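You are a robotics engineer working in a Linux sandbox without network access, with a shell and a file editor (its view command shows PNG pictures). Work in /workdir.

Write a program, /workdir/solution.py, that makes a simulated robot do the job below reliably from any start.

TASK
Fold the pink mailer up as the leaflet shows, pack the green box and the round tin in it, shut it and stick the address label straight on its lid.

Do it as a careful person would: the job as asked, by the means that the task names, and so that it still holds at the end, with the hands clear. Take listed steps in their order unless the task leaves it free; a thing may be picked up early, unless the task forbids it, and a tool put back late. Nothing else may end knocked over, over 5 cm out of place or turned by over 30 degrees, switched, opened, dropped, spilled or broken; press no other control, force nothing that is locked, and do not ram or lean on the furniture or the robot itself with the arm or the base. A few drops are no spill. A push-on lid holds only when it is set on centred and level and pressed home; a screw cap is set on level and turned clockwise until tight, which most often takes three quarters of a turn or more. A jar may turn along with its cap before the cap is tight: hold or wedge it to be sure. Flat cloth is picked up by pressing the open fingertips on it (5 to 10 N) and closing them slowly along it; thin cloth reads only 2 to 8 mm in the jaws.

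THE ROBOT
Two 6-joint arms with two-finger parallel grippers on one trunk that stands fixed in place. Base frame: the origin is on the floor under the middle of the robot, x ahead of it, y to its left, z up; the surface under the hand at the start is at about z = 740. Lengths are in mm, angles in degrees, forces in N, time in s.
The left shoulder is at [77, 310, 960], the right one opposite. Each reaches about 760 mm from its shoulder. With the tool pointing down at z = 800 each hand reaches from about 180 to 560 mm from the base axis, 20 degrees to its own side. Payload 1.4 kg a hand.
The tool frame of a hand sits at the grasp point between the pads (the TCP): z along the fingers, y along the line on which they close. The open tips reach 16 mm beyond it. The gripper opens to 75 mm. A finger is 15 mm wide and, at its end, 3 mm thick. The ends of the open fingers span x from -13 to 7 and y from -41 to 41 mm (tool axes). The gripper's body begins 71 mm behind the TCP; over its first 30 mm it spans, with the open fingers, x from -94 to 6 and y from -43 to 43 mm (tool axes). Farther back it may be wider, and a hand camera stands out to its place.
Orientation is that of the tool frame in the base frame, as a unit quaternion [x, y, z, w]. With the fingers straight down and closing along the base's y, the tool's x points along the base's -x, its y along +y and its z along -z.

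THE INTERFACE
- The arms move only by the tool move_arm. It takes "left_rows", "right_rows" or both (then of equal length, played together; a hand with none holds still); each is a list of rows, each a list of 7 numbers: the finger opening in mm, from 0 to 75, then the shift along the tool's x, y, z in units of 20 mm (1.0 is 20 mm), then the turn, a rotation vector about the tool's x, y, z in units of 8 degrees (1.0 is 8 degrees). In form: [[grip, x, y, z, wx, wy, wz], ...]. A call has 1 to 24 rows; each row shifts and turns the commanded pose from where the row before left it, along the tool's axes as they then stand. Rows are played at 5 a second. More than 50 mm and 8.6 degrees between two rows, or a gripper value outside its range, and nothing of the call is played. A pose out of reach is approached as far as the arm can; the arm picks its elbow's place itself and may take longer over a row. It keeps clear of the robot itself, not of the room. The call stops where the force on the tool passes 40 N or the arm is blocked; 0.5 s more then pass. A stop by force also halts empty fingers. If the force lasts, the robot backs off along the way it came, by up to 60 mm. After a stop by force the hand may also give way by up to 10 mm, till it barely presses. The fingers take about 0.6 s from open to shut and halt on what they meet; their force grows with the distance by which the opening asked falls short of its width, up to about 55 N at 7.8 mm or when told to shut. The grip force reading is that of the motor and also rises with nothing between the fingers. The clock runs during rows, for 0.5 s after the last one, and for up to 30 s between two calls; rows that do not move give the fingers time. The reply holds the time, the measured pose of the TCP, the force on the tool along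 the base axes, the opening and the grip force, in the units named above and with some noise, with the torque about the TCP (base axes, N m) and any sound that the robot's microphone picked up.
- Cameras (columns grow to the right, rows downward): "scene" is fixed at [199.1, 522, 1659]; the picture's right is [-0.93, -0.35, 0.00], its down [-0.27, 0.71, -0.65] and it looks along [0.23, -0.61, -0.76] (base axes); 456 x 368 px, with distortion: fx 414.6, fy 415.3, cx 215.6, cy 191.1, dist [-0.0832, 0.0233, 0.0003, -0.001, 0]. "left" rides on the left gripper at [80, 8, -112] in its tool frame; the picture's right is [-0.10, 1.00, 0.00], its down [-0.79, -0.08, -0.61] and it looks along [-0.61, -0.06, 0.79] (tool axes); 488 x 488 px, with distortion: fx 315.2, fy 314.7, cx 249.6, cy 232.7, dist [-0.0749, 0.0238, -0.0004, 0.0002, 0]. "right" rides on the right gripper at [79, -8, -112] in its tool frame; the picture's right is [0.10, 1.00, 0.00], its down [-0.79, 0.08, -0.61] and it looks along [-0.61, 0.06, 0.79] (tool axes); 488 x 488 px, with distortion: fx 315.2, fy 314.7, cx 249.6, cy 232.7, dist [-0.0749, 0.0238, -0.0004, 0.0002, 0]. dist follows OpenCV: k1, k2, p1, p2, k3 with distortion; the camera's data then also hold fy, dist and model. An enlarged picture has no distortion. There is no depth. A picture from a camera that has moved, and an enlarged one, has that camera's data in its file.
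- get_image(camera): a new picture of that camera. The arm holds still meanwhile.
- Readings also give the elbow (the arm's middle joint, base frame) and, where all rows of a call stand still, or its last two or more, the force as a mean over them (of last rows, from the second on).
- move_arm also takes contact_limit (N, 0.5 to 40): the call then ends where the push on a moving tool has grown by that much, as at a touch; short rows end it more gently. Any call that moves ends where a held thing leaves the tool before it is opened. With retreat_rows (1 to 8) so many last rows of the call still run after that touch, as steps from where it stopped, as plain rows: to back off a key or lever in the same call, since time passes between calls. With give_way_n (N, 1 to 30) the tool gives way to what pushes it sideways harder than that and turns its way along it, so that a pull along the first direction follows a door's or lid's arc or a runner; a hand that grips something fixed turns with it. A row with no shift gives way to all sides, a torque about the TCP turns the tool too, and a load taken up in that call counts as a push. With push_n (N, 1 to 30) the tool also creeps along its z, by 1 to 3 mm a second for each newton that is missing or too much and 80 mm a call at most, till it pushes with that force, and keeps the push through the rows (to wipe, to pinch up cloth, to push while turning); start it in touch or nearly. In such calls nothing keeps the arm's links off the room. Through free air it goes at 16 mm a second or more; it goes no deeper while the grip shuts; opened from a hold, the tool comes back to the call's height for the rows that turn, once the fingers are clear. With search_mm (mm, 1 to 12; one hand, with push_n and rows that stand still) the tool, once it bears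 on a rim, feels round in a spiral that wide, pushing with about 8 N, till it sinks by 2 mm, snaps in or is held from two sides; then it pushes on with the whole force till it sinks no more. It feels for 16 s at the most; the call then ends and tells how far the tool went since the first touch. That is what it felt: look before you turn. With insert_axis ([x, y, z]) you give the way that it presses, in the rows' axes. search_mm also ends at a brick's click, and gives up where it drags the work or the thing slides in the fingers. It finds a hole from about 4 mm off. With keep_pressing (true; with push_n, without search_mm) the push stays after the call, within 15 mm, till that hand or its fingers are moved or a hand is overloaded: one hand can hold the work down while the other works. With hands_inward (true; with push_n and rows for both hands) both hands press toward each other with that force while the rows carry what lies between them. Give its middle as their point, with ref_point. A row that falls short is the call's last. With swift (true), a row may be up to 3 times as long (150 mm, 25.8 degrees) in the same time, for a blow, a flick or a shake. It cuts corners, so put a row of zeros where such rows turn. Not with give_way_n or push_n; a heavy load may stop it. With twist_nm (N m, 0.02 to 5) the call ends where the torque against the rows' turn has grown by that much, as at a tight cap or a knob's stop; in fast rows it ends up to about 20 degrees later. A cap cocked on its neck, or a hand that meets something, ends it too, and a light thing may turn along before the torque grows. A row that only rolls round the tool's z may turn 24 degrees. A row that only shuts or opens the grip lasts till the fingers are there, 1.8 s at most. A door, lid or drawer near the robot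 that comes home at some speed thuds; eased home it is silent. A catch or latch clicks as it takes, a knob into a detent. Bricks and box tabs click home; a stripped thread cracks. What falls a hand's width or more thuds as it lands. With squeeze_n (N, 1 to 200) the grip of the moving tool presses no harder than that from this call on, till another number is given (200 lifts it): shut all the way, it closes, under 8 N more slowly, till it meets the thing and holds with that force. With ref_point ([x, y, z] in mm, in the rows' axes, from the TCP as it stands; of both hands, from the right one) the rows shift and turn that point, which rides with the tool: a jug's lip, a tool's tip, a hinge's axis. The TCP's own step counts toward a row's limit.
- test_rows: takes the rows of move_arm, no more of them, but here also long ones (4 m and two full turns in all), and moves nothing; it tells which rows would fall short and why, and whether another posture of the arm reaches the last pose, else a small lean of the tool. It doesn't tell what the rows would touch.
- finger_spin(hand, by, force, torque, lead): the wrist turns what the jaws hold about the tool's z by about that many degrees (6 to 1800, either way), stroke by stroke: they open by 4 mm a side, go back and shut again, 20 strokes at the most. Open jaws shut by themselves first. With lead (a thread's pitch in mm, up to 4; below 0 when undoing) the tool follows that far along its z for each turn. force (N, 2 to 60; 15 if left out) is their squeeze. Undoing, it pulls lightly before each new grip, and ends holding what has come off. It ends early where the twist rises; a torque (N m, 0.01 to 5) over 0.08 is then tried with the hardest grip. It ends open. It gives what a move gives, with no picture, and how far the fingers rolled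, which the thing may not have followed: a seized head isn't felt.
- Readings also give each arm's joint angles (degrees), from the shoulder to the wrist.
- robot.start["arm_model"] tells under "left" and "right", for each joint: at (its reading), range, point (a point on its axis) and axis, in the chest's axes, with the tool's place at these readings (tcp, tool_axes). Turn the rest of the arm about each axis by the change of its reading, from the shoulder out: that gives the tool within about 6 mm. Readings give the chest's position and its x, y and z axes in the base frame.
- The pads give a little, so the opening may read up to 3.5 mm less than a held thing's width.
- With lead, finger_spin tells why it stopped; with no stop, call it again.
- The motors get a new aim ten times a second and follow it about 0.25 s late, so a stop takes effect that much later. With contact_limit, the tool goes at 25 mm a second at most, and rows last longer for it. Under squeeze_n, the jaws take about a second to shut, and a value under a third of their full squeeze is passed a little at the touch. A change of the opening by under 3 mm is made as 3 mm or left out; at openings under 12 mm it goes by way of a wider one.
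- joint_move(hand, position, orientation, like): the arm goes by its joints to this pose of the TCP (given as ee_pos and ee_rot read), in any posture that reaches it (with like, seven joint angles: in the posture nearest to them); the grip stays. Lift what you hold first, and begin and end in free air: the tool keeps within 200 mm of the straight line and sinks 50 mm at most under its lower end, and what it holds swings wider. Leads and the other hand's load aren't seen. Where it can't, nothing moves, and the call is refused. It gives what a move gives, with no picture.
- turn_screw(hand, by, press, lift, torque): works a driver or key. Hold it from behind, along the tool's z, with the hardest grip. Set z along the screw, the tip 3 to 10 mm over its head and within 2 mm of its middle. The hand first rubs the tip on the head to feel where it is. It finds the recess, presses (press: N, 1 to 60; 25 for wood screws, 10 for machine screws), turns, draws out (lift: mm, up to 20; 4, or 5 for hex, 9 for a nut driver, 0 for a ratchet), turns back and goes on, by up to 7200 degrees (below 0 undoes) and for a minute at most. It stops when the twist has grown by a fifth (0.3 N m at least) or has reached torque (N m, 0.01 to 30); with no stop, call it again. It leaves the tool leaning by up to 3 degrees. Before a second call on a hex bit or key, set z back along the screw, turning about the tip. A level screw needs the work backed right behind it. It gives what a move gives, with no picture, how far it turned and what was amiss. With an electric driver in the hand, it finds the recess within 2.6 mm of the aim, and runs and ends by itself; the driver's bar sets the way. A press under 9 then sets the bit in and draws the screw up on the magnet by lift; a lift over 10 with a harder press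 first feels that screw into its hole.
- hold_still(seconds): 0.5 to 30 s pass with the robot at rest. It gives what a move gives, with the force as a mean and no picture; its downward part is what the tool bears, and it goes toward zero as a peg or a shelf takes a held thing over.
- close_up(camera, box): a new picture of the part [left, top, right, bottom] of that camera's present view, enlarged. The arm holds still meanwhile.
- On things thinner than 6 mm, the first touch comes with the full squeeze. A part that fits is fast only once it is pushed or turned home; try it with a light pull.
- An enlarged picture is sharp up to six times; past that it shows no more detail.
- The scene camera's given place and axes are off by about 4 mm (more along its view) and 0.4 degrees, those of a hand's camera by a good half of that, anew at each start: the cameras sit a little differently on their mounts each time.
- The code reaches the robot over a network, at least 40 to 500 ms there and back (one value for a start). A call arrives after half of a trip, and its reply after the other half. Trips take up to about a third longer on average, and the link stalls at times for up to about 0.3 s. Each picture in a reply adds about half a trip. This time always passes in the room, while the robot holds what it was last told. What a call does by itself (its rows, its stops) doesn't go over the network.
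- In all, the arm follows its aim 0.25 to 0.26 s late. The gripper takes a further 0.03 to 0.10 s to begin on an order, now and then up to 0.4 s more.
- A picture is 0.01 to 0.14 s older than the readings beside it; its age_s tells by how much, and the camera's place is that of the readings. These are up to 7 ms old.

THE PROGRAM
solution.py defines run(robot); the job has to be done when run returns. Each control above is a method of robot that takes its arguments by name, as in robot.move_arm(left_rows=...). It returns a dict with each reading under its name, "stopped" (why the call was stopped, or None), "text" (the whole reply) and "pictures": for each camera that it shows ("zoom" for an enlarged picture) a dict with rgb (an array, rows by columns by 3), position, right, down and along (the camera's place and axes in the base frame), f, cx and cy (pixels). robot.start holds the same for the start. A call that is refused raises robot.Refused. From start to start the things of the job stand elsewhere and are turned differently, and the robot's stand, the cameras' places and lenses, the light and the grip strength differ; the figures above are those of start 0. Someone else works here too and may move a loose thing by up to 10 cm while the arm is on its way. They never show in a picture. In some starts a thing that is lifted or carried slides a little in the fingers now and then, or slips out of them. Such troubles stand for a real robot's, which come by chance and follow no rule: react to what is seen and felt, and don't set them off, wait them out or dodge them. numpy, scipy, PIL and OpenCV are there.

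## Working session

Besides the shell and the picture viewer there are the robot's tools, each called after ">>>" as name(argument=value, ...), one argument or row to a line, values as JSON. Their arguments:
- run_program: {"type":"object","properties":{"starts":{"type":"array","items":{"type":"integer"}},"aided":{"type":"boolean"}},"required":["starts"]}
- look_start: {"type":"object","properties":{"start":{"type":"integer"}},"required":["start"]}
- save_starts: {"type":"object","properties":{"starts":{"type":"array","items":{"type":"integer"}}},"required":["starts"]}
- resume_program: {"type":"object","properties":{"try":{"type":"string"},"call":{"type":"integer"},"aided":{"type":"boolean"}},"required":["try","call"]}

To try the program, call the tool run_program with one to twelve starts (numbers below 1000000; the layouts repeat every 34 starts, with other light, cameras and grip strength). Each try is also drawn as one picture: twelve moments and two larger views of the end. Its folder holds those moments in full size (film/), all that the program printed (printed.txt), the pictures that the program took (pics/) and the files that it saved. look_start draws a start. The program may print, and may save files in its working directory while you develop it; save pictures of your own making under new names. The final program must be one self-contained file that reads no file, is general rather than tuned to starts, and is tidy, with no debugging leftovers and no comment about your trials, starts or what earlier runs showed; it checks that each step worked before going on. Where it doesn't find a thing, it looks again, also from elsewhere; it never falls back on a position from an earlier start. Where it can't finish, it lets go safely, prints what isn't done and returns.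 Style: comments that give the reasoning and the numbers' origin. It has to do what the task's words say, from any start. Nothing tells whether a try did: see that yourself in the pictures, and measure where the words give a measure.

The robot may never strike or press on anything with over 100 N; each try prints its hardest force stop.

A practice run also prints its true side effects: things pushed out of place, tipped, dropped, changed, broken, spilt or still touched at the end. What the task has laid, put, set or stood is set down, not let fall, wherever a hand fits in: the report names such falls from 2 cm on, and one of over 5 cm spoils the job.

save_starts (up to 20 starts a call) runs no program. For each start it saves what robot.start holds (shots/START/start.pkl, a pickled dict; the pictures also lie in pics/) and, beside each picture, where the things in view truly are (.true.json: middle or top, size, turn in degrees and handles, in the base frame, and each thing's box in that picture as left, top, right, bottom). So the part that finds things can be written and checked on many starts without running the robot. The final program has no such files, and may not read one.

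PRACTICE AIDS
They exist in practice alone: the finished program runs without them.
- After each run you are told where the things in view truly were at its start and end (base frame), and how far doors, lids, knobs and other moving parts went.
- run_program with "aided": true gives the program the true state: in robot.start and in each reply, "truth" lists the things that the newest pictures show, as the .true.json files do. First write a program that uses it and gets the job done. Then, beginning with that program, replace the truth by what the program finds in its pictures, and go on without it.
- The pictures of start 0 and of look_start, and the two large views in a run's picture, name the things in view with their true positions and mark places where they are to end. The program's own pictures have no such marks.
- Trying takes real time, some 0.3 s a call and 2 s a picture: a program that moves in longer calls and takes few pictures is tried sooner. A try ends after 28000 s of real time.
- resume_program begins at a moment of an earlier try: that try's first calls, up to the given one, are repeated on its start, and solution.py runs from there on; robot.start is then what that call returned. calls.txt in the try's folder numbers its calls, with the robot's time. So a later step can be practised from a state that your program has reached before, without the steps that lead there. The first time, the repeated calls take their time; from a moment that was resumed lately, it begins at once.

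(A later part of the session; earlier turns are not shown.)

```bash
cd /workdir && cat src/h_ways.py src/e_hands.py
```

```text
# ---------------------------------------------------------------------------- the hands' ways
# All are given for the left hand in the mailer's axes; the right hand does the mirror image.
# A crease keeps only a little over half of the angle it was bent to, so each is bent well past
# where it is to stay, and held there some seconds.

def along(angle):
    """The direction this far up from the u axis."""
    return vec(cosd(angle), 0, sind(angle))


def aside(angle):
    """The direction this far up from the v axis."""
    return vec(0, cosd(angle), sind(angle))


def touch(point, R, grip, finger, push=(0, 0, 0)):
    """One fingertip at the point: finger 1 is the rear or outer one, -1 the other."""
    arm = finger * grip / 2 * R[:, 1]
    return At(point - arm, R, grip, push, cross(arm, push))


BACK_CREASE, FRONT_CREASE, LID_CREASE = vec(54, 0, 1.4), vec(-54, 0, 1.4), vec(54, 0, 59.4)
WALL, LID = 58.0, 104.0  # height of the walls, length of the lid


def on_base(wall, press=0.0):
    """Holds the base down, clear of the other hand that raises this wall. While the lid swings over
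    the base, the hand stands on the side flap instead."""
    u, v, az, pitch, grip = {"back": (2, 50, 90, 15, 50), "front": (22, 58, 90, 42, 38), "lid": (-15, 174, 180, 10, 36)}[wall]
    return At((u, v, 6 - press / 8), held(az, pitch), grip, (0, 0, -press))


def pinch(press, tilt=0.0):
    """Lifts the lid of the flat blank by a good 10 degrees, which is as far as friction can be trusted.
    One fingertip presses the base, the other squeezes against the back ear's cut edge, and the hand
    leans over the first. The ear bends up too, so the hand is skewed by 11 degrees to bite with the
    finger's outer corner, which the rising edge cannot slip under.
    Gives the hand's place with open jaws, and the leaning way."""
    edge, across, hold = vec(107.5, 99, CARD / 2), rz(11)[:, 0], -press * UP  # the hand flexes 2 mm beyond it
    inner, upright = edge + UP * CARD / 2 - 70 * across, ry(1.5 + tilt) @ held(101, 3)
    way = []
    for angle, grip in zip(np.linspace(3, 19, 6), (62, 59, 59, 56, 56, 56)):
        span = BACK_CREASE + ry(-angle) @ (edge - BACK_CREASE) - inner
        Q = ry(-1 - atand(span[2], span[0]))
        jaws = Q @ across * (span @ Q @ across) / 2
        way.append(At(inner + jaws - 2 * UP, Q @ upright, grip, hold, cross(-jaws, hold) + cross(span, 2 * along(90 + angle))))
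    return At(inner + 37.5 * across - 5 * UP, upright, 75, hold, cross(-20 * across, hold)), way


def under_lid(back, force=1.0, v=62.0, under=1.4):
    """The lower finger under the lid from the side, with `force` times what it takes to hold the back
    wall at this angle. It reaches past the wing, whose crease is too weak to bear the load. As the lid
    rises the hand rolls, until its jaws stand astride the lid. The lid's own crease gives some 10 degrees."""
    lid = back + force * np.interp(back, [12, 45], [0, 10])
    slant, dip = (np.interp(lid, [12, 40, 65, 85], values) for values in ([-20, 10, 35, 45], [38, 28, 12, 0]))
    point = BACK_CREASE + WALL * along(back) + 64 * along(lid) + under * along(lid - 90) + [0, v, 0]
    return touch(point, ry(-lid) @ rz(-slant) @ held(180, 0, dip - 90), np.interp(lid, [35, 85], [60, 45]), 1,
                 force * np.interp(back, [12, 80], [1, 2.2]) * along(lid + 90))


def on_lid(back, grip, lid=None, press=0.0, bend=0.0):
    """Astride the lid's middle, the back wall and the lid at these angles to the table. The hand presses
    down the wall and bends its foot (N mm); it does both at the lid's crease, which so stays straight."""
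    lid, crease = back if lid is None else lid, BACK_CREASE + WALL * along(back) + [0, 20, 0]
    tip, push = crease + 62 * along(lid) + [0, 42, 0], bend / WALL * along(back + 90) - press * along(back)
    return At(tip, held(90, 45, lid - 90), grip, push, cross(crease - tip, push))


def before_front(angle, force, gap=0.0):
    """The front finger's pad under the front wall's edge, and from 90 degrees on its tip on the wall."""
    depth, lean, pitch, grip = (np.interp(angle, [30, 55, 90, 135], values) for values in
                                ([29, 18, 15, 15], [-40, -14, 2, 10], [20, 35, 35, 35], [75, 50, 36, 36]))
    face, way, finger = along(90 - angle), along(-lean), along(90 - lean)
    point = FRONT_CREASE + [0, 35, 0] + 57.5 * along(180 - angle) - 1.4 * face - gap * way
    point -= depth * (finger if angle < 90 + lean else along(180 - angle))
    way = way + np.clip((face @ finger) / (face @ way), -0.8, 0.8) * finger  # friction carries the rest
    return touch(point, held(90, pitch, -lean), grip, -1, force * way / (way @ face))


def on_front(grip, press=0.0, angle=88):
    """Astride the upright front wall, near its top."""
    return At(FRONT_CREASE + [0, 45, 0] + 36 * along(180 - angle), held(90, 42, 90 - angle), grip, (0, 0, -press))


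def behind_flap(flap, mailer, angle, force=0.0, gap=0.0):
    """The shut fingers behind an ear or the wing, 38 mm from its crease, to sweep it inward."""
    if flap == "wing":
        root, face, R = LID_CREASE + [0, 77, 55], along(180), held(90, 60)
    else:
        lean, back = np.interp(angle, [0, 70], [5, 0]), flap == "back ear"
        wall = mailer.folds["back"] if back else 180 - mailer.folds["front"]
        root = (BACK_CREASE + 10 * along(wall) if back else FRONT_CREASE + 14 * along(wall)) + [0, 85, 0]
        face, R = along(wall + (90 if back else -90)), held(90, 46 if back else 32, lean)
    out, way = face * sind(angle) + aside(0) * cosd(angle), face * cosd(angle) - aside(0) * sind(angle)
    return At(root + 38 * out - (gap + np.interp(angle, [0, 45], [3.9, 6.4])) * way, R, 0, force * way * [1, 1, 0])


SIDE_CREASE = vec(0, 88.3, 1.4)


def outer_finger(v, z, lean, grip, push=(0, 0), u=-22, pitch=16, finger=1):
    """For the side wall the hand comes from the front and leans outward; push is inward and upward."""
    return touch(vec(u, v, z), held(180, pitch, -lean), grip, finger, (0, -push[0], push[1]))


def under_side(outer, reach, depth, lean, grip, force=0.0, **where):
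    """The outer finger's pad under the side flap, `reach` from its crease, the tip `depth` further in."""
    point = SIDE_CREASE + reach * aside(outer) + 1.4 * aside(outer - 90) - depth * aside(max(outer, 90 - lean))
    return outer_finger(*point[1:], lean, grip, force * vec(sind(outer), cosd(outer)), **where)


def on_side(outer, top, grip, force=0.0, pitch=17):
    """Astride the side flap at the strip that becomes the wall's top."""
    tip = SIDE_CREASE + WALL * aside(outer) + 2.5 * aside(outer + top) - [24, 0, 0]
    return At(tip, held(180, pitch, outer + top - 90), grip, force * aside(outer - 90))


# The outer finger stands the outer wall up while the inner one bends the flap over into the box;
# then the jaws close on both walls, and the inner wall's tabs go home in the base's slots.
ROLL_UP = [outer_finger(178, 120, 35, 10, finger=-1), outer_finger(180, 92, 42, 20, finger=-1),
           outer_finger(160, 66, 46, 40, finger=-1), outer_finger(153, 28, 46, 50),
           under_side(44, WALL, 15, 46, 50, 1), under_side(60, WALL, 12, 46, 50, 2),
           under_side(75, WALL, 11, 44, 50, 2.5, pitch=19), under_side(90, WALL, 10, 38, 48, 3, u=-16, pitch=21)]
ROLL_IN = [outer_finger(90, z, lean, grip, push, u=-16, pitch=21) for z, lean, grip, push in (
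    (45, 20, 44, (2, -2)), (36, 8, 44, (1, -2)), (26, 0, 37, (0, -1.5)), (14, 0, 32, (0, 0)), (14, 0, 20, (0, 0)), (15, 0, 10, (0, 0)))]


def on_roll(z, grip, press=0.0):
    return At((-14, 85, z), held(180, 20), grip, (0, 0, -press))


def on_tuck(tuck, grip, press=0.0, share=0.0, pitch=15):
    """Astride the tuck flap of the upright lid. With share 1 the hand bends the tuck's crease with
    250 N mm, and leans on the lid so that the lid's own crease stays as it is."""
    lid = 90 + 6 * share
    ridge = LID_CREASE + [0, 26, 0] + LID * along(lid)
    tip, push = ridge + 35 * along(lid + tuck), -press * along(lid) - share * along(lid + 90)
    return At(tip, held(90, pitch, lid + tuck - 90), grip, push, cross(ridge - tip, push) - [0, 250 * share, 0])


def over_ridge(lid, tuck, lean, grip, on_tuck=0.0, on_lid=0.0, squeezed=0.0, reach=36):
    """The jaws over the ridge between lid and tuck, the front fingertip on the tuck. It gives both
    creases these torques (N mm), until the jaws' squeeze takes the tuck's over (squeezed = 1)."""
    bearing = 90 + lid + tuck
    point = LID_CREASE + [0, 26, 0] + LID * along(90 + lid) + reach * along(bearing) + 1.4 * along(bearing - 90)
    across = on_tuck / reach
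    lengthwise = (on_lid - across * (reach + LID * cosd(tuck))) / (LID * sind(max(tuck, 20)))
    at = touch(point, held(90, 15, lean), grip, -1, (1 - squeezed) * (across * along(bearing + 90) + lengthwise * along(bearing)))
    return at.but(push=at.push - UP * squeezed * on_lid / max(54 - at.tip[0], 40))


def atop_lid(lid, lean, grip, force):
    """The rear fingertip on the lid, 72 mm from its crease."""
    point = LID_CREASE + [0, 26, 0] + 72 * along(90 + lid) + 1.4 * along(lid)
    return touch(point, held(90, 15, lean), grip, 1, force * along(180 + lid))


# The tuck must point back at the lid by 115 degrees or so to pass inside the front wall.
SHUTTING = [[over_ridge(6, 50, 0, 60, 60, 110), over_ridge(12, 62, 0, 60, 150, 200), over_ridge(18, 76, 0, 60, 230, 230),
             over_ridge(25, 95, -2, 52, 250, 250)],
            [over_ridge(28, 112, -2, 42, 220, 250, 0.5, 32)] + [over_ridge(34, 118, 2, 34, 220, 230, 1, 32)] * 2,
            [over_ridge(lid, tuck, lean, 34, 250, 200, 1, 32) for lid, tuck, lean in ((48, 118, 16), (60, 118, 28), (71, 116, 36))],
            [atop_lid(72, 25, 48, 3.5), atop_lid(74, 5, 60, 4), atop_lid(80, -4, 60, 4)], [atop_lid(90, -6, 60, 7)]]


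def at_label(depth, z, grip, lean=60):
    """In the label's axes: the fingertips this far in from its near edge, the hand laid back."""
    return At((depth - 40, 0, z), held(90, 0, lean), grip)


# ---------------------------------------------------------------------------- moving

class At:
    """A point of a hand's way: the middle between the fingertips, the tool's axes, the opening, and
    the force (N) and torque (N mm) that the fingertips are to exert there."""

    def __init__(self, tip, R, grip, push=(0, 0, 0), twist=(0, 0, 0)):
        self.tip, self.R, self.grip = np.array(tip, float), R, grip
        self.push, self.twist = np.array(push, float), np.array(twist, float)

    def but(self, **changes):
        return At(**vars(self) | changes)

    def off(self, *shift, out=0.0, grip=None):
        """Without force, shifted, and drawn back along the fingers by `out`."""
        return At(self.tip + (shift or 0) - out * self.R[:, 2], self.R, self.grip if grip is None else grip)

    def into(self, side, origin, yaw):
        """A point of a left hand's way in a thing's own axes, as this hand's in the base frame."""
        mirror = np.diag([1, SIGN[side], 1])
        M = rz(yaw) @ mirror
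        return At(origin + M @ self.tip, M @ self.R @ mirror, self.grip, M @ self.push, SIGN[side] * M @ self.twist)

    def towards(self, goal, share):
        a, b = vars(self), vars(goal)
        return At(R=self.R @ turn(share * turn_of(self.R.T @ goal.R)), **{k: a[k] + share * (b[k] - a[k]) for k in a if k != "R"})


def stack(way, name):
    return np.array([getattr(at, name) for at in way], float)


class Track:
    """One row for each way point, with the joint angles to command there."""

    def __init__(self, arm, way, rests=None):
        if rests is None:
            rests = arm.nearest(arm.solve(stack(way, "tip"), stack(way, "R")), stack(way, "tip"))
        self.way, self.aims = way, arm.allowed(rests + arm.lead(rests, stack(way, "push"), stack(way, "twist")))


class Hands:
    """Moves both hands and takes their pictures, in true (calibrated) coordinates."""

    FRICTION = vec(0.12, 0.38, 0.35, 0.25, 0.2, 0.17)  # degrees by which each joint trails when it moves

    def __init__(self, robot):
        self.robot, self.reply, self.heard = robot, robot.start, ""
        self.arm = {side: Arm(robot.start, side) for side in SIDES}
        self.goal = {side: At(*self.pose(side), self.width(side)) for side in SIDES}
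        # The last command is the wished joint angles, plus friction's lag on the side `slack` (-1 to 1)
        # to which each joint last moved, plus a trim for what the joints are found to be off besides.
        self.aim, self.wish, self.slack, self.trim = ({side: np.zeros(6) for side in SIDES} for _ in range(4))
        self.adrift = set()
        for side in SIDES:
            self.anchor(side)

    def joints(self, side):
        return np.array(self.reply[side + "_joint angles"])[Arm.USED]

    def pose(self, side, q=None):
        p, R = self.arm[side].real(self.joints(side) if q is None else q)[:2]
        return p + TIP * R[:, 2], R

    def width(self, side):
        return float(self.reply[side + "_width"])

    def spheres(self, side):
        return arm_at(self.arm[side].real(self.joints(side)), self.width(side))

    def halted(self, side):
        """After a stop the command is the pose that was measured then, a few millimetres from this one."""
        self.aim[side] = self.wish[side] = self.joints(side)
        self.goal[side] = At(*self.pose(side), self.goal[side].grip)
        self.adrift.add(side)

    def anchor(self, side):
        """Rows are steps from the last command. In free air, a joint move makes that known exactly."""
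        self.halted(side)
        p, R = self.arm[side].chain(self.aim[side])[:2]
        with suppress(self.robot.Refused):
            self.reply = self.robot.joint_move(hand=side, position=p.tolist(), like=np.insert(self.aim[side], 2, 0).tolist(),
                                               orientation=Rotation.from_matrix(R).as_quat().tolist())
            self.adrift.remove(side)

    def commands(self, side, wishes):
        slacks = []
        for step in np.diff(np.vstack([self.wish[side], wishes]), axis=0):
            self.slack[side] = (self.slack[side] + step / 0.15).clip(-1, 1)
            slacks.append(self.slack[side])
        return self.arm[side].allowed(wishes + self.trim[side] + self.FRICTION * slacks)

    def retrim(self, side):
        """For a hand that has come to rest in free air: the next move makes up for what it is off."""
        miss = self.wish[side] - self.joints(side)
        self.trim[side] = (self.trim[side] + 0.5 * miss * (np.abs(self.slack[side]) == 1)).clip(-1.5, 1.5)
        self.wish[side] = self.joints(side)

    def track(self, side, way, speed):
        """Straight lines through the way points. A newton moves the command by up to 7 mm, so a
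        change of force is spread over several rows too."""
        rows, here = [], self.goal[side]
        for goal in way:
            n = int(np.ceil(max(norm(goal.tip - here.tip) / (0.2 * speed), norm(turn_of(here.R.T @ goal.R)) / 7,
                                norm(goal.push - here.push) / 2.5, 1) - 1e-3))
            rows += [here.towards(goal, (k + 1) / n) for k in range(n)]
            here = goal
        return Track(self.arm[side], rows)

    def play(self, tracks, **options):
        """Plays tracks for one hand or both together. Gives the number of rows that are left when
        the robot stops early, and why it did."""
        length = max(len(track.way) for track in tracks.values())
        for first in range(0, length, 24):
            rows, numbers, aims = {}, {}, {}
            for side, track in tracks.items():
                k = numbers[side] = np.arange(first, min(first + 24, length)).clip(0, len(track.way) - 1)
                aims[side] = self.commands(side, track.aims[k])
                p, R = self.arm[side].chain(np.vstack([self.aim[side], aims[side]]))[:2]
                back = inverse(R[:-1])
                rows[side + "_rows"] = np.c_[stack(track.way, "grip")[k].clip(0, 75), apply(back, np.diff(p, axis=0)) / 20,
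                                             turn_of(back @ R[1:]) / 8]
            steps = np.vstack(list(rows.values()))
            if norm(steps[:, 1:4]).max() > 2.45 or norm(steps[:, 4:]).max() > 1.06:
                options = options | {"swift": True}
            try:
                self.reply = self.robot.move_arm(**{name: r.tolist() for name, r in rows.items()}, **options)
            except self.robot.Refused as why:
                return length - first, str(why)
            self.heard += "".join(re.findall(r"heard:.*", self.reply["text"]))
            for side, k in numbers.items():
                self.aim[side], self.wish[side], self.goal[side] = aims[side][-1], tracks[side].aims[k[-1]], tracks[side].way[k[-1]]
            stop = re.search(r"(?:stopped in|out of reach).*?row (\d+).*", self.reply["text"])
            if stop or self.reply["stopped"]:
                why = stop[0] if stop else self.reply["stopped"]
                for side in SIDES:
                    self.halted(side)
                return length - first - (int(stop[1]) - 1 if stop else 0), why
        return 0, None

    def wait(self, seconds):
        self.reply = self.robot.hold_still(seconds=seconds)

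    def view(self, camera):
        """A new picture; a hand's camera gets its calibrated place."""
        view = View(self.robot.get_image(camera=camera)["pictures"][camera], np.vstack([self.spheres(side) for side in SIDES]))
        if camera in SIDES:
            view.side, view.joints = camera, self.joints(camera)
            p, R = self.arm[camera].chain(view.joints)[:2]
            view.mount = R.T @ (view.eye - p), R.T @ view.R
            view.eye, view.R = self.arm[camera].camera(view.joints, view.mount)
        return view
```

```bash
cd /workdir && cat src/i_worker.py src/j_planner.py src/c_model.py
```

```text
# ---------------------------------------------------------------------------- getting about

def mirrored(side, az, pitch=0.0, lean=0.0):
    """held() for the left hand, or its mirror image for the right."""
    return held(SIGN[side] * az, pitch, SIGN[side] * lean)


def shortfall(value, wanted):
    return np.maximum(wanted - value, 0)


class Worker:
    """The hands, with what is known of the mailer and the bench, and safe ways to move them."""

    def __init__(self, robot):
        self.hands, self.mailer = Hands(robot), None
        self.bench = Bench(np.full(len(Bench.CELLS), 90.0))
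        self.load = {side: np.zeros((0, 4)) for side in SIDES}  # spheres of what a hand holds, in its axes

    def gaps(self, side, q, grip):
        """An arm's gaps to the table, the stand, the other arm, the bench's things and the mailer."""
        chain = self.hands.arm[side].real(q)
        load = self.load[side][:, :3] @ inverse(chain[1]) + chain[0][:, None]
        spheres = np.concatenate([hand_at(*chain[:2], grip), np.dstack([load, np.tile(self.load[side][:, 3], (len(q), 1))]),
                                  links_at(*chain)], 1)
        return np.stack([(spheres[..., 2] - spheres[..., 3]).min(1) - TABLE,
                         body_gap(arm_at(self.hands.arm[side].chain(q), grip)),
                         sphere_gap(spheres, self.hands.spheres(OTHER[side])) - 10,
                         self.bench.gap(spheres),
                         self.mailer.gap(spheres) if self.mailer else np.full(len(q), 99)], 1)

    def play(self, tracks, **options):
        """Plays tracks to their end. Card that springs out of the jaws stops a call like a thing that is
        lost; then both hands take their ways up again, and the pictures tell later what came of it."""
        hands = self.hands
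        for _ in range(4):
            ways = {side: tracks[side].way if side in tracks else [hands.goal[side]] for side in SIDES}
            left, why = hands.play(tracks, **options)
            if not why:
                for side in tracks:
                    if not hands.goal[side].push.any() and self.gaps(side, hands.joints(side)[None], [hands.width(side)]).min() > 3:
                        hands.retrim(side)
                return
            if "left the tool" not in why:
                break
            done = max(len(track.way) for track in tracks.values()) - left
            tracks = {side: hands.track(side, way[min(done, len(way) - 1):], 200) for side, way in ways.items()}
        raise Failed(why)

    def go(self, side, way, speed=120, **options):
        self.play({side: self.hands.track(side, way, speed)}, **options)

    def haul(self, side, at, speed, within):
        """Goes to a point against friction. What the soft arm falls short by is added to its aim."""
        lead = np.zeros(3)
        for _ in range(4):
            self.go(side, [at.but(tip=at.tip + lead)], speed)
            miss = (at.tip - self.hands.pose(side)[0]) * [1, 1, 0]
            if norm(miss) < within:
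                break
            lead += miss * min(1, 15 / norm(miss))

    def travel(self, side, goal):
        """Takes a hand through free air, by its joints: directly, or by a detour if that is clearer."""
        hands, arm, start = self.hands, self.hands.arm[side], self.hands.goal[side]
        best = None
        for x, y, z in ((0, 0, 0), (0, 0, 50), (0, 60, 40), (0, 0, 120), (0, 130, 70), (50, 60, 100), (-60, 60, 110),
                        (0, 70, 190), (0, 200, 140), (60, 0, 200), (-100, 0, 80), (-120, 60, 150), (-150, 160, 120)):
            detour = [start.off(x, SIGN[side] * y, z), goal.off(x, SIGN[side] * y, z)]
            for vias in ([detour[:1], detour[1:], detour] if z else [[]]):
                way = [start] + vias + [goal]
                corners = arm.solve(stack(way, "tip"), stack(way, "R"))
                if vias and arm.margin(corners[1:-1]).min() < 2:
                    continue
                # A row takes at most 45 mm, or 11 degrees of a joint.
                steps = np.maximum(norm(np.diff(stack(way, "tip"), axis=0)) / 45, np.abs(np.diff(corners, axis=0)).max(1) / 11)
                marks = np.r_[0, np.cumsum(np.ceil(steps + 1e-3))]
                rows = np.arange(marks[-1] + 1)
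                q = np.stack([np.interp(rows, marks, joint) for joint in corners.T], 1)
                grip = np.interp(rows, [0, marks[-1]], [start.grip, goal.grip])
                # 25 mm all round, but near its ends no more than they have.
                gaps = self.gaps(side, q, grip)
                wanted = np.minimum(np.minimum(gaps[0] + 5 * rows[:, None], gaps[-1] + 5 * rows[::-1, None]) - 3, 25)
                lack = shortfall(gaps, wanted).max()
                if best is None or len(rows) + 1.5 * lack < best[0]:
                    best = len(rows) + 1.5 * lack, lack, q[1:], grip[1:], shortfall(gaps, np.minimum(wanted, 0)).max()
            if best[1] < 4:
                break
        _, _, q, grip, clash = best
        if clash > 5 or arm.margin(q[-1]) < 0:
            raise Failed(f"the {side} hand has no free way to {np.round(goal.tip)}")
        p, R = arm.real(q)[:2]
        self.play({side: Track(arm, [At(*pose) for pose in zip(p + TIP * R[..., 2], R, grip)][:-1] + [goal.off()], q)})
        if side in hands.adrift:
            hands.anchor(side)

    def face(self, side, target, az, pitch, lean=0, distance=340):
        """Takes a hand to a free pose, as near to this one as may be, from which its camera sees the
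        target. The gripper fills the picture's lower part, so the aim is 24 degrees off the tool's axis."""
        k = grid([0, -20, 20], [1, 0.6, 0.2], [1, 0.85, 1.2], [0, -60, 60], [0, 60, 120])
        R = mirrored(side, az + k[:, 0], pitch * k[:, 1], lean * k[:, 1])
        tips = target + np.c_[k[:, 3], SIGN[side] * k[:, 4], 0 * k[:, 4]]
        tips -= apply(R, vec(80, 0, -112 - TIP) + np.outer(distance * k[:, 2], [-0.41, 0, 0.91]))
        q = self.hands.arm[side].solve(tips, R)
        cost = np.abs(k - k[0]) @ [0.15, 10, 15, 0.06, 0.06] + 3 * shortfall(self.hands.arm[side].margin(q), 8)
        near = cost.argsort()[:60]
        lack = shortfall(self.gaps(side, q[near], np.full(len(near), 75.0)), 25).sum(1)
        best = near[(cost[near] + 2 * lack).argmin()]
        with suppress(Failed):  # the view from where the hand gets to may still serve
            self.travel(side, At(tips[best], R[best], 75))

    def park(self, side):
        self.travel(side, At((270, 390 * SIGN[side], TABLE + 220), mirrored(side, 180, 8), 75))

    def find_blank(self):
        """Looks for the flat blank all over the bench with both hands' cameras, if need be from
        several places. Gives the sights that show it."""
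        places = grid(np.arange(170, 500, 22), np.arange(-220, 240, 22), np.arange(-56, 57, 8))
        for x, y, az in ((300, 210, 105), (240, 230, 135), (370, 230, 95), (300, 330, 95)):
            for side in sorted(SIDES, key=lambda side: SIGN[side] * self.hands.goal[side].tip[1]):
                self.travel(side, At((x, SIGN[side] * y, TABLE + 230), mirrored(side, az, 10), 75))
            views = [self.hands.view(side) for side in SIDES]
            for view in views:
                self.mailer = search([view], Mailer((0, 0, TABLE), np.eye(3)), places)
                if self.sight(view)[1].support > 0.7:
                    return [self.sight(view) for view in views]
        raise Failed("the flat mailer is nowhere to be seen")

    def sight(self, view):
        """A hand's view with the flat blank fitted to it, free in all six ways."""
        guess = search([view], self.mailer, around(self.mailer.place, 40, 8, 6, 3))
        return view, fit([view], guess, free=(25, 25, 25, 5, 5, 5), gates=(20, 16, 12, 9, 6, 4, 3, 2, 1.5))

    def settle(self, sights):
        """Calibrates the arms with these sights, and fits the blank to each of them anew."""
        place, misfits = calibrate(self.hands.arm, [s for s in sights if s[1].support > 0.6], self.mailer.place)
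        self.mailer = self.mailer.placed(*place)
        for k, (view, _) in enumerate(sights):
            view.eye, view.R = self.hands.arm[view.side].camera(view.joints, view.mount)
            sights[k] = view, fit([view], self.mailer, free=(25, 25, 25, 5, 5, 5))
        for side in SIDES:
            self.hands.goal[side] = At(*self.hands.pose(side), self.hands.goal[side].grip)
        return misfits

    def learn_arms(self):
        """The hands lie degrees off from where the motors read them. The flat blank is a pattern of known
        size, so views of it from postures like those of the work tell the joints' errors."""
        hands, sights = self.hands, self.find_blank()
        self.settle(sights)
        self.bench = Bench(90 + 2 * ((Bench.CELLS - self.mailer.at(270, 0, 0)) @ self.mailer.R[:, 0]).clip(0))

        def watch(sides):
            for side in sides:
                self.face(side, self.mailer.at(30, 60 * SIGN[side], 0), 115, 18, distance=380)

        for side in SIDES:
            self.park(OTHER[side])
            for pose in ((90, 32, -28), (100, 3, -35), (60, 12, 5), (90, 32, 35), (100, 0, 45), (135, 10, 15),
                         (180, 8, 30), (185, 22, 0), (180, 12, -42)):
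                self.face(side, self.mailer.at(45, 0, 0), *pose)
                sights.append(self.sight(hands.view(side)))
            self.settle(sights)
        self.park("right")
        watch(SIDES)
        sights += [self.sight(hands.view(side)) for side in SIDES]
        self.settle(sights)
        return sights, self.settle(sights)


# ---------------------------------------------------------------------------- choosing places

LOOSE = ("green box", "tin")


def level(places):
    """Origins on the table and yaws of places (x, y, yaw)."""
    return np.concatenate([places[..., :2], np.full(places.shape[:-1] + (1,), TABLE)], -1), places[..., 2]


def balls(points, radius):
    return np.concatenate([points, np.full(points.shape[:-1] + (1,), radius)], -1)


class Planner(Worker):
    """Finds where the work can be done. Costs are squares of what is missing of a margin: 100 means
    that a joint is at its stop, or that the arm touches something."""

    def strain(self, side, at, skip=()):
        """The cost of a way point, or of a stack of them."""
        arm = self.hands.arm[side]
        q = arm.solve(at.tip, at.R, rounds=1)
        aim = q + arm.lead(q, at.push, at.twist)
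        return (shortfall(np.minimum(arm.margin(q), arm.margin(aim)), 10) ** 2
                + shortfall(body_gap(arm_at(arm.chain(aim), at.grip)), 20) ** 2 / 4
                + shortfall(self.bench.gap(arm_at(arm.real(q), at.grip), skip), 20) ** 2 / 4)

    def cost_here(self, needs, skip=()):
        return sum(self.strain(side, at.into(side, self.mailer.origin, self.mailer.yaw), skip) for side, at in needs)

    def outline(self, places):
        """Points of the mailer's rim if it stood at these places."""
        origins, yaws = level(places)
        rim = (self.mailer.points("rim")[::4] - self.mailer.origin) @ self.mailer.R
        return balls(rim @ inverse(rz(yaws)) + origins[..., None, :], 0)

    def place_costs(self, places, needs, skip):
        """`needs` lists (hand, way point) for the work to come."""
        here, (origins, yaws) = self.mailer.place, level(places)
        cost = sum(self.strain(side, at.into(side, origins, yaws), skip) for side, at in needs)
        # On its way the mailer comes no nearer to anything than it is now, or than 12 mm.
        wanted = min(self.bench.gap(self.outline(here), skip), 12)
        for share, gap in ((0.3, wanted), (0.65, wanted), (1, 12)):
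            cost += shortfall(self.bench.gap(self.outline(here + share * (places - here)), skip), gap) ** 2 / 2
        # The base must have the table under it.
        cost += shortfall(places[:, 0] - 54 * cosd(yaws) - 88 * np.abs(sind(yaws)), self.bench.edge + 5) ** 2 / 4
        # The flat blank can only be dragged, which hardly turns it.
        cost += (10 if self.mailer.folds["back"] < 30 else 0.1) * np.abs(yaws - here[2])
        return cost + 0.04 * norm(places[:, :2] - here[:2]) + (yaws / 12) ** 2

    def best_place(self, needs, skip=()):
        """The place for the mailer and its cost; it stays where it is unless a move gains something."""
        here = self.mailer.place
        staying = self.place_costs(here[None], needs, skip)[0]
        if staying < 8:
            return here, staying
        places = grid(np.arange(260, 420, 30), np.arange(-150, 151, 37.5), np.r_[-24:25:12, here[2]])
        for reach, swing in ((20, 8), (8, 3)):
            places = around(places[self.place_costs(places, needs, skip).argmin()], reach, reach, swing, swing)
        costs = self.place_costs(places, needs, skip)
        return (here, staying) if staying < costs.min() + 8 else (places[costs.argmin()], costs.min())

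    def room(self, place, needs):
        """Spheres that fill what the mailer and the hands take up for this work."""
        here = self.mailer.place
        hands = [at.into(side, *level(place)) for side, at in needs]
        return np.vstack([self.outline(here + share * (place - here)) for share in (0.3, 0.65, 1)]
                         + [hand_at(at.tip - TIP * at.R[:, 2], at.R, at.grip) for at in hands])

    def best_slide(self, name, room):
        """How the left hand best slides a loose thing to where it is in easy reach and out of `room`:
        its fingertips' pose on top of the thing, and the shift."""
        block, shoulder = self.bench.blocks[name], self.hands.arm["left"].points[0]
        top = block.at(0, 0, block.size[2] / 2 - 2)
        shifts = np.c_[grid(np.arange(240, 560, 25), np.arange(100, 520, 25)), np.full(13 * 17, top[2])] - top
        body = balls(block.centre + np.outer([-0.5, 0, 0.5], rz(block.yaw)[:, 0]) * (block.size[0] - block.size[1]), 24)
        cost = 0.03 * norm(shifts) + shortfall(440, norm((top + shifts - shoulder)[:, :2])) ** 2 / 25
        cost += shortfall(top[0] + shifts[:, 0], self.bench.edge + 70) ** 2 / 4
        for share in np.linspace(0.2, 1, 5):
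            moved = body + balls(share * shifts, 0)[:, None]
            for gap, now in ((self.bench.gap(moved, [name]), self.bench.gap(body, [name])), (self.mailer.gap(moved), self.mailer.gap(body))):
                cost += shortfall(gap, 25 if share == 1 else min(now, 10)) ** 2 / 2
        cost += shortfall(sphere_gap(moved, room), 45) ** 2 / 8
        best = None
        for az, pitch in grid([110, 145, 180, 215], [5, 22, 40]):
            at = At(top, held(az, pitch), 22, (0, 0, -5))
            total = cost + self.strain("left", at, [name]) + self.strain("left", at.but(tip=top + shifts, R=np.tile(at.R, (len(shifts), 1, 1))), [name])
            if best is None or total.min() < best[0]:
                best = total.min(), at, shifts[total.argmin()]
        return best[1:]

    def best_grip(self, name):
        """The left hand's best pose for gripping a loose thing, its pitch, and its cost."""
        block = self.bench.blocks[name]
        bearings, pitches = ((block.yaw + vec(0, 180), [0, 10, 20, 30]) if name == "green box" else (np.arange(60, 271, 15), [20]))
        ways = grid(bearings, pitches)
        at = At(np.tile([*block.centre[:2], TABLE + 4], (len(ways), 1)), held(*ways.T), 66)
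        cost = self.strain("left", at, [name]) + self.strain("left", at.but(tip=at.tip + 70 * UP), [name]) + 0.2 * ways[:, 1]
        cost += shortfall(self.mailer.gap(hand_at(at.tip - TIP * at.R[..., 2], at.R, at.grip)), 10) ** 2
        k = cost.argmin()
        return At(at.tip[k], at.R[k], at.grip), ways[k, 1], cost[k]


# ---------------------------------------------------------------------------- the mailer
# Its own axes: u runs towards the lid, v to the left, z up, from the table under the base's middle.

CARD = 2.8  # thickness of the board


class Panel:
    """A convex piece of the flat blank, hinged to its parent along a line through `hinge`."""

    def __init__(self, parent, hinge, out, outline):
        self.parent, self.hinge, self.out = parent, vec(*hinge, CARD / 2), vec(*out, 0)
        self.axis = cross(self.out, UP)
        corners = np.c_[outline, np.full(len(outline), CARD / 2)]
        if cross(corners, np.roll(corners, -1, 0))[:, 2].sum() < 0:
            corners = corners[::-1]
        sides = np.roll(corners, -1, 0) - corners
        self.corners, self.normals = corners, unit(cross(sides, UP))
        self.offsets = (corners * self.normals).sum(1)
        steps = [(k, (np.arange(n) + 0.5) / n) for k, n in enumerate(np.round(norm(sides) / 6).astype(int)) if n]
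        self.rim = np.vstack([corners[k] + np.outer(f, sides[k]) for k, f in steps])
        self.rim_normals = np.vstack([np.tile(self.normals[k], (len(f), 1)) for k, f in steps])
        face = grid(np.arange(-108, 270, 18), np.arange(-207, 210, 18), [CARD / 2])
        self.face = face[self.beside(face) < -2]

    def beside(self, points):
        """How far points of the flat blank lie outside this panel."""
        return (points @ self.normals.T - self.offsets).max(-1)


def blank():
    """The panels, measured on pictures of the flat blank."""
    def both(half):
        return half + [(u, -v) for u, v in half[::-1]]

    rounding = [(250 + 18.5 * cosd(a), 54 + 18.5 * sind(a)) for a in np.linspace(90, 0, 5)]
    panels = {
        "base": Panel(None, (0, 0), (1, 0), both([(-54, 88.3), (54, 88.3)])),
        "front": Panel("base", (-54, 0), (-1, 0), both([(-111.5, 85.3), (-54, 85.3)])),
        "back": Panel("base", (54, 0), (1, 0), both([(54, 85.3), (111.8, 85.3)])),
        "lid": Panel("back", (112, 0), (1, 0), both([(112, 77.5), (216, 77.5)])),
        "tuck": Panel("lid", (216, 0), (1, 0), both([(216, 72.5)] + rounding)),
    }
    ear = [(57, 85.3), (57, 131), (61, 135), (94.5, 135), (108.5, 110.3), (110.3, 85.3)]
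    wing = [(114, 77.5), (119, 92), (126, 102), (136, 110.5), (159, 126), (193, 126), (209, 77.5)]
    for side, s in SIGN.items():
        for name, parent, crease, outline in (
                ("front ear", "front", 85, [(-u, v) for u, v in ear]),
                ("back ear", "back", 85, ear),
                ("wing", "lid", 77, wing),
                ("outer", "base", 88.3, [(-55.5, 88.3), (-55.5, 146.3), (55.5, 146.3), (55.5, 88.3)]),
                ("top", side + " outer", 146.3, [(-51.2, 146.3), (-51, 153.1), (51, 153.1), (51.2, 146.3)]),
                ("inner", side + " top", 153.1, [(-51, 153.1), (-48.4, 209.4), (48.4, 209.4), (51, 153.1)])):
            panels[f"{side} {name}"] = Panel(parent, (0, s * crease), (0, s), [(u, s * v) for u, v in outline])
    for name, panel in panels.items():
        # A rim point is on a cut edge unless the panel's parent or child goes on from there.
        kin = [p for n, p in panels.items() if n == panel.parent or p.parent == name]
        panel.cut = np.min([p.beside(panel.rim + panel.rim_normals) for p in kin], 0) > 0
        panel.line = [name] + (panels[panel.parent].line if panel.parent else [])
    return panels


def padded(kind):
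    """The panels' corners, normals or offsets in one array; those with fewer corners repeat some."""
    return np.array([getattr(panel, kind)[np.arange(12).clip(0, len(panel.corners) - 1)] for panel in PANELS.values()])


PANELS = blank()
CORNERS, NORMALS, OFFSETS = (padded(kind) for kind in ("corners", "normals", "offsets"))
RIM, RIM_NORMALS, CUT = (np.concatenate([getattr(panel, kind) for panel in PANELS.values()]) for kind in ("rim", "rim_normals", "cut"))
OWNER = np.repeat(np.arange(len(PANELS)), [len(panel.rim) for panel in PANELS.values()])


class Mailer:
    """Where the mailer's base lies, and how far each crease is folded (degrees from flat)."""

    def __init__(self, origin, R, folds=None):
        self.origin, self.R = np.array(origin, float), R
        self.folds = {name: 0.0 for name in PANELS} | (folds or {})
        self.yaw = atand(R[1, 0], R[0, 0])
        # For each panel (R, t), which take a point of the flat blank to where it now is.
        self.frames = {}
        creases = turn([panel.axis * self.folds[name] for name, panel in PANELS.items()])
        for (name, panel), crease in zip(PANELS.items(), creases):
            Q, t = self.frames.get(panel.parent, (R, self.origin))
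            self.frames[name] = Q @ crease, t + (Q - Q @ crease) @ panel.hinge
        self.turns, self.shifts = (np.array(part) for part in zip(*self.frames.values()))

    def folded(self, folds):
        return Mailer(self.origin, self.R, self.folds | folds)

    def placed(self, x, y, yaw):
        return Mailer((x, y, TABLE), rz(yaw), self.folds)

    @property
    def place(self):
        return vec(*self.origin[:2], self.yaw)

    def at(self, *point):
        return self.origin + self.R @ point

    def spot(self, name, u, v):
        """Where this point of the flat blank now is."""
        R, t = self.frames[name]
        return R @ [u, v, CARD / 2] + t

    def points(self, kind):
        """All the panels' rim or face points."""
        return np.vstack([getattr(PANELS[name], kind) @ R.T + t for name, (R, t) in self.frames.items()])

    def gap(self, spheres):
        gaps = []
        for name, (R, t) in self.frames.items():
            p = (spheres[..., :3] - t) @ R
            gaps.append(np.hypot(np.maximum(PANELS[name].beside(p), 0), p[..., 2] - CARD / 2) - spheres[..., 3])
        return np.min(gaps, 0).min(-1) - CARD / 2

    def hits(self, eye, points):
        """For each panel and point: how far before the point the ray from the eye meets the panel
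        (below 0: behind the point; NaN: it misses)."""
        start, way = (eye - self.shifts)[:, None] @ self.turns, (points - eye) @ self.turns
        share = (CARD / 2 + np.sign(start[..., 2]) * CARD / 2 - start[..., 2]) / (way[..., 2] + 1e-9)
        inside = (NORMALS @ inverse(start + share[..., None] * way) < OFFSETS[..., None]).all(1) & (share > 0)
        return np.where(inside, (1 - share) * norm(points - eye), np.nan)

    def edges(self, eye):
        """Where pink ends, seen from the eye: along the silhouette, and on both sides of a cut edge,
        whose flutes are cream. Gives points, ways out of the pink, and each one's panel number."""
        R = self.turns[OWNER]
        rim, out, face = apply(R, RIM) + self.shifts[OWNER], apply(R, RIM_NORMALS), R[..., 2]
        sight = unit(eye - rim)
        facing = (face * sight).sum(1)
        near = rim + face * np.sign(facing)[:, None] * CARD / 2
        far = 2 * rim - near
        across = unit(cross(cross(face, out), sight))
        across *= np.sign((across * out).sum(1))[:, None]
        others = np.arange(len(PANELS))[:, None] != OWNER
        shown = ~((self.hits(eye, near) > 2) & others).any(0) & (np.abs(facing) > np.where(CUT, 0.2, 0.02))
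        cream = CUT & ((out * sight).sum(1) > 0.45)
        beyond = np.where(others, self.hits(eye, np.where(cream[:, None], far, near) + 2.5 * across), np.nan)
        backed, covered = np.isfinite(beyond).any(0), (beyond > -2.5).any(0)
        first, second = shown & (cream | ~backed) & ~covered, shown & cream & backed & ~covered
        return np.vstack([near[first], far[second]]), np.vstack([across[first], -across[second]]), np.r_[OWNER[first], OWNER[second]]
```

```bash
cd /workdir && cat tmp/lg.sh && for s in 218 232; do echo == $s; W=150 tmp/lg.sh "098*$s" 'ck1' 'ck2' | head -42; done
```

```text
#!/bin/bash
# usage: lg.sh run fromRegex toRegex
cd /workdir; for d in runs/$1; do echo "== $d"; sed -n "/${2:-SURVEY}/,/${3:-ZZZZ}/p" $d/log.txt | grep -av 'travel/travel\|SURVEY' | sed -E 's/^(#[0-9]+) [0-9.]+ [a-z_]+\//\1 /; s/^(#[0-9]+) [0-9.]+ /\1 /; s/ \?[A-Za-z,]*//; s/\| err.*//; s/([0-9])\.([] ])/\1\2/g; s/ [LR][a-z]*=-?[0-2] / /g; s/ [LR][a-z]*=-?[0-2] / /g; s/ [LR][a-z]*=-?[0-2]$//; s/ +/ /g; s/\[ /[/g; s/-0([] ])/0\1/g; s/the right //; s/\(the readings.*//' | cut -c1-${W:-150}; done
== 218
== runs/098_start218
#103 ===== ck1 @100 raising the front wall
 PLAN [352.2 -62.4 -2.1] -> [392 -63 -16] cost 5 () 0.3s
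 PLAN [352.2 -62.4 -2.1] -> [368 -29.5 35 ] cost 22 () 0.3s
#106 hold_lid R4 at [89 -63.9 116.3] d [-1.7 -1.9 -1.6] r [0.2 0.5 -0.3] F [-4.5 -1.7 0 ] w 60.2 
#107 hold_lid R3 at [55.2 -64 121.9] d [0.6 -2 0.5] r [-0.1 -0.1 -0.1] F [1.7 -0.3 -1.3] w 2.2 
#108 raise_front R2 at [71.5 -64.9 135.1] d [0.8 -2.9 -0.2] r [-0.6 0.1 0.2] F [-6.9 0.8 -0.5] w 2.2 
#109 raise_front R5 at [93.5 -62.9 150.1] d [1.6 -0.9 0.1] r [-0.2 -0.1 0 ] F [-3.2 0.2 -0.9] w 2.2 
#110 >> [393.2 -61.4 -16.1] tilt 0 B=71 Lw=6
#112 raise_front L6 at [-57 34.6 32.8] d [0.9 -0.4 2.6] r [-0.3 0 0.1] F [-2.6 1.4 -2.3] 
#113 raise_front R4 at [91.5 -63 112.7] d [-0.4 -1 -2.6] r [0 0.4 -0.4] F [0.5 -0.4 -0.3] w 50.2 
#114 >> [394.2 -61.4 -16.1] tilt 10 F=1 B=79
#115 let_go R7 at [110.3 -116.5 186.2] d [-0.4 2.1 2.6] r [0.3 -0.3 -0.1] F [-9.1 0.1 -2.9] w 50.2 
#117 hold_base R3 at [25.9 -56.1 16.2] d [3.9 1.9 -1 ] r [0.2 -0.3 0.1] F [-3.3 -2.7 2.7] w 38.2 
#118 hold_base R11 at [25 -59.5 0.8] d [3 -1.5 -2.4] r [-0.7 0 -0.5] F [2.4 2 19 ] w 38.0 
#119 >> [401.2 -59.4 -18.1] tilt 0 F=17 B=74
#120 raise_front L22 at [10.2 32.2 34.5] d [16.9 -2.8 5.7] r [-1.2 -3.7 -0.2] F [-6.7 0.6 4.7] w 36.0 
#121 >> [405.2 -60.4 -20.1] tilt 0 F=136 B=73
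#122 raise_front L12 at [16.7 34.6 26.8] d [23.4 -0.4 -2 ] r [-0.8 -5.2 0.2] F [-9.2 -1.6 24.3] w 36.8 
#124 >> [405.2 -60.4 -21.1] tilt 0 F=145 B=73 Lfe=-23 Rfe=-23
#125 raise_front L21 at [-49.1 35.4 89.4] d [2 0.4 -1.7] r [-0.2 -0.1 0.2] F [-0.2 0.4 -1.1] w 43.8 
#126 let_go R15 at [25.2 -112 79.4] d [3.2 -0.4 1.7] r [0.2 -0.6 0.1] F [-0.2 -1.2 -2.7] w 38.2 
#130 LOOK l true [405.2 -60.4 -21.1] tilt 0 F=86 B=73 Rfe=-10 | moved [13.2 2.6 -5.1] 
#130 ===== ck2 @127 folding the left ears in
== 232
== runs/098_start232
#127 ===== ck1 @124 raising the front wall
 PLAN [382.5 -32.2 4.8] -> [392 -29.5 -13 ] cost 3 () 0.3s
 PLAN [382.5 -32.2 4.8] -> [392 -8 12] cost 3 () 0.3s
#130 hold_lid L4 at [90.9 60.3 121.1] d [2.5 -1.7 2.7] r [-0.2 -0.3 -0.1] F [-9.2 4.6 -0.8] w 59.8 
#131 hold_lid L3 at [53.4 61.6 120.9] d [-0.6 -0.4 -0.5] r [-0.1 0.4 0.1] F [2.4 -0.1 -0.1] w 2.1 
#132 raise_front L2 at [71.4 62.1 134.5] d [0.7 0.1 -0.8] r [0.2 -0.4 -0.2] F [-7.9 3.1 -1.6] w 2.1 
#133 raise_front L4 at [91.4 62.7 150.8] d [1.7 0.7 0.1] r [0.3 -0.7 -0.5] F [-3 0.8 -1 ] w 2.1 
#134 >> [391.1 -7.1 10.8] tilt 1 B=72 Lw=5
#136 raise_front R6 at [-57.2 -34.2 28.1] d [0.7 0.8 -2.1] r [0 0.3 0 ] F [-0.8 0.2 -3.2] 
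#137 raise_front L4 at [89.1 63.1 115 ] d [-0.6 1.1 -0.9] r [0.2 -0.1 -0.2] F [-1.6 1.4 -0.3] w 50.0 
#138 >> [392.1 -6.1 11.8] tilt 11 F=1 B=80 Lw=5
#139 let_go L7 at [108.2 117.1 187.1] d [0.3 -1.4 2.6] r [-0.4 -0.5 -0.5] F [-9.9 2.2 -3.2] w 50.0 
#141 hold_base L3 at [24.1 57.1 19.9] d [2.1 -0.9 2.6] r [-0.3 -0.5 0 ] F [-1.9 3 3.2] w 37.0 
#142 hold_base L11 at [21.5 58 0.4] d [-0.5 0 -2.8] r [0.3 0.7 0.8] F [4.3 -4.8 20.2] w 36.5 
#143 >> [400.2 -10 14.8] tilt 0 F=17 B=72 Lw=5
#144 raise_front R22 at [9.3 -30.8 32.7] d [15.9 4.2 3.9] r [1.3 -3.5 0.3] F [-7.4 1.2 5.2] w 36.8 
#145 >> [402.2 -8.9 16.8] tilt 0 F=135 B=72 Lw=5
#146 raise_front R12 at [19.2 -32.5 18.1] d [25.9 2.5 -10.7] r [0 -5.8 0.4] F [-7.4 2.9 18 ] w 37.2 
#148 >> [402.2 -8.9 16.8] tilt 0 F=161 B=72 Lfe=-78 Lw=5 Rfe=-78
#149 raise_front R21 at [-48.4 -34.2 91.8] d [2.7 0.8 0.7] r [0.1 0 0.1] F [1.1 -0.6 -0.7] w 43.9 
#150 let_go L15 at [20.6 112.6 76.5] d [-1.4 1 -1.2] r [0 0.1 -0.1] F [2.5 -2.7 -4 ] w 37.0 
#154 LOOK r true [402.2 -8.9 16.8] tilt 0 F=96 B=71 Lfe=-45 Lw=5 | moved [10.2 -0.9 4.8] 
#154 ===== ck2 @151 folding the left ears in
```

```bash
cd /workdir && W=150 tmp/lg.sh "098*221" 'ck1' 'ck2' | head -34;  W=150 tmp/lg.sh "098*218" 'ck5' 'ck6' | head -40
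```

```text
== runs/098_start221
#104 ===== ck1 @101 raising the front wall
 PLAN [373 16.1 -16.1] -> [390 20 -16.1] cost 3 () 0.3s
 PLAN [373 16.1 -16.1] -> [392 29.5 16 ] cost 6 () 0.4s
#107 hold_lid R4 at [76.3 -63.5 119.7] d [-2 -1.5 -0.6] r [-0.1 0.4 0.2] F [-0.1 -0.2 2.1] w 60.6 
#108 hold_lid R3 at [51.3 -63.4 119.7] d [-2.7 -1.4 -1.7] r [-0.1 0.5 -0.2] F [2 0.9 0.4] w 2.3 
#109 raise_front R2 at [71.5 -63.2 132.5] d [0.8 -1.2 -2.7] r [-0.4 0.2 -0.2] F [-5.2 -2.2 -1.6] w 2.3 
#110 raise_front R3 at [80.2 -63.6 151.6] d [0.5 -1.6 -2 ] r [-0.6 -0.5 -0.1] F [-6.1 -3.2 -1.9] w 2.3 
#111 >> [391 19.1 -16.1] tilt 6 B=71 tuck=-1 Lw=10
#113 raise_front L6 at [-66.3 35 27.8] d [-8.4 0 -2.4] r [0.1 1.2 -0.1] F [-8.2 0 6.2] 
#114 raise_front R4 at [80.4 -64.1 116.8] d [0.7 -2.1 -1.8] r [-0.1 0.1 -0.2] F [-3 -1.6 0.2] w 49.6 
#115 >> [399 17.1 -17.1] tilt 5 F=1 B=80 lid=-1 tuck=-1
#116 let_go R7 at [95.2 -119.6 190.1] d [2.4 -1 1.4] r [0.2 -0.4 0 ] F [6.7 2.8 0 ] w 49.6 
#118 hold_base R3 at [22.4 -57.2 16.1] d [0.4 0.8 -1.2] r [0 0.3 0.2] F [-1.8 -1.9 1.5] w 37.7 
#119 hold_base R11 at [21.8 -61.1 -0.5] d [-0.2 -3.1 -3.7] r [-0.9 0.5 -0.5] F [0.4 -0.3 22.8] w 37.7 
#120 >> [405 17.1 -18.1] tilt 0 F=8 B=79 lid=-1
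#121 raise_front L22 at [26.3 38.3 22 ] d [33 3.3 -6.8] r [1.3 -7.6 -0.9] F [-4.4 0 1.8] w 35.1 
#122 >> [406 17.1 -19.1] tilt 0 B=75 lid=-1
#123 raise_front L12 at [38 49.1 5.7] d [44.7 14.1 -23.1] r [4.4 -10.9 -1.9] F [-7.9 -1.1 15.7] w 37.7 
#125 >> [407 16.1 -19.1] tilt 0 B=74
#126 raise_front L21 at [-50.7 35.2 90.3] d [0.4 0.2 -0.8] r [0 0.4 0.1] F [0.6 0.1 -3.6] w 44.1 
#127 let_go R15 at [22.9 -111.8 78.4] d [0.9 -0.3 0.7] r [0.2 -0.1 -0.2] F [1.2 1.2 -2.9] w 37.7 
#131 LOOK l true [407 17.1 -19.1] tilt 0 B=73 lid=-1 tuck=-1 Lw=10 | moved [17 -2.9 -3 ] 
 PLAN [407 17.1 -19.1] -> [407 17.1 -19.1] cost 3 () 0.0s
 PLAN [407 17.1 -19.1] -> [398 9.5 13 ] cost 5 () 0.3s
#134 hold_lid R4 at [99.1 -62.6 114.6] d [0.4 -0.6 -1 ] r [-0.1 -0.1 0.2] F [-3 -1.4 -1 ] w 59.7 
#135 hold_lid R3 at [61.5 -61.7 120.7] d [0.6 0.3 -0.5] r [0.3 0.2 0 ] F [1.5 0.2 -0.8] w 2.0 
#136 raise_front R2 at [71.5 -63.6 133.5] d [0.8 -1.6 -1.7] r [-0.1 -0.2 -0.2] F [-8.2 -4.4 -2.2] w 2.0 
#137 raise_front R4 at [100 -61.5 148.1] d [0.3 0.5 -0.2] r [-0.3 -0.4 -0.1] F [-4 -0.6 -0.3] w 2.0 
#138 >> [406 17.1 -19.1] tilt 5 B=71 tuck=1 Lw=10
#140 raise_front L6 at [-78.3 35.7 26.7] d [-20.4 0.7 -3.5] r [0.3 2.9 -0.3] F [-21.6 3.8 25.4] 
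 ! stopped in row 4 (left hand): the force on the tool passed its limit at 40 N 
#141 raise_front R4 at [99.9 -62 111.8] d [0.3 0 -0.5] r [-0.4 -0.4 -0.1] F [0.6 -0.6 0 ] w 50.2 stopped in row 4 (left hand): the force on the tool p
 PRINT raising the front wall: stopped in row 4 (left hand): the force on the tool passed its limit at 40 N 
== runs/098_start218
#224 ===== ck5 @221 rolling wall
 PLAN [376.3 -53.4 -8.1] -> [376.3 -53.4 -8.1] cost 0 () 0.0s
#226 let_go L8 at [-54.6 99.9 110.2] d [0.8 2.8 -1.6] r [0 -0.1 0 ] F [-0.1 -0.6 -1.6] w 35.6 
#230 LOOK l true [376.3 -53.4 -8.1] tilt 0 F=87 Lfe=94 Lw=6 Rfe=88 Rbe=89 Ro=42 Rt=23 | moved [0 0 0] 
#232 hold_lid L4 at [102.3 59.7 115.5] d [0.8 -2.3 0.8] r [0.1 0.1 -0.4] F [0.9 0.2 0 ] w 59.0 
#233 hold_lid L3 at [63.5 60.5 117.4] d [-1 -1.5 -3.6] r [0.1 0.6 0.2] F [3 -0.4 -0.4] w 2.0 
#234 roll_side L3 at [47.2 65 115.9] d [-2.6 3 -5.4] r [0.5 0.6 0.1] F [5.4 -1.8 5.8] w 2.0 
#238 LOOK r true [371.3 -50.4 -8.1] tilt 0 F=86 B=90 lid=2 tuck=1 Lfe=94 Lbe=87 Lw=4 | moved [-5 3 0] 
#240 roll_side R15 at [-15.7 -69 68 ] d [0.3 1.8 3.8] r [0.9 0.3 0.6] F [-0.7 -4.1 0.2] w 47.0 
#241 roll_side R9 at [-11.7 -73.1 18.7] d [4.3 0.9 4.7] r [0.6 -1 -0.1] F [1.2 4 0.9] w 30.8 
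#242 roll_side R4 at [-11.9 -83.2 19.2] d [2.1 1.8 3.2] r [0.1 -0.8 0 ] F [-4.3 -4.5 3.6] w 8.4 
#243 roll_side R2 at [-13.2 -85.2 27.6] d [0.8 -0.2 1.6] r [0.2 -0.2 0 ] F [0 2.4 -3.2] w 22.4 
#244 roll_side R5 at [-13 -83.8 28.4] d [1 1.2 2.4] r [0.5 -0.2 0.1] F [0.3 0.7 -0.3] w 8.6 
#245 roll_side R6 at [-14.5 -84.4 26.5] d [-0.5 0.6 5.5] r [0.2 0.2 0.3] F [-3.5 -1.1 19 ] w 8.6 
#246 roll_side R8 at [-18.6 -83.6 92.2] d [1.4 1.4 2.2] r [0.2 -0.3 0 ] F [0 -0.7 -1.6] w 25.8 
#247 let_go L9 at [49.2 119.6 195.4] d [-4 3.3 2.6] r [0 -0.5 0.1] F [-5.4 0.1 -2.7] w 36.0 
#251 LOOK r true [372.3 -48.4 -8.1] tilt 0 B=90 lid=1 tuck=-2 Lfe=94 Lbe=86 Lw=6 Rt=70 | moved [1 2 0] 
#251 ===== ck6 @248 bending the left flap
```

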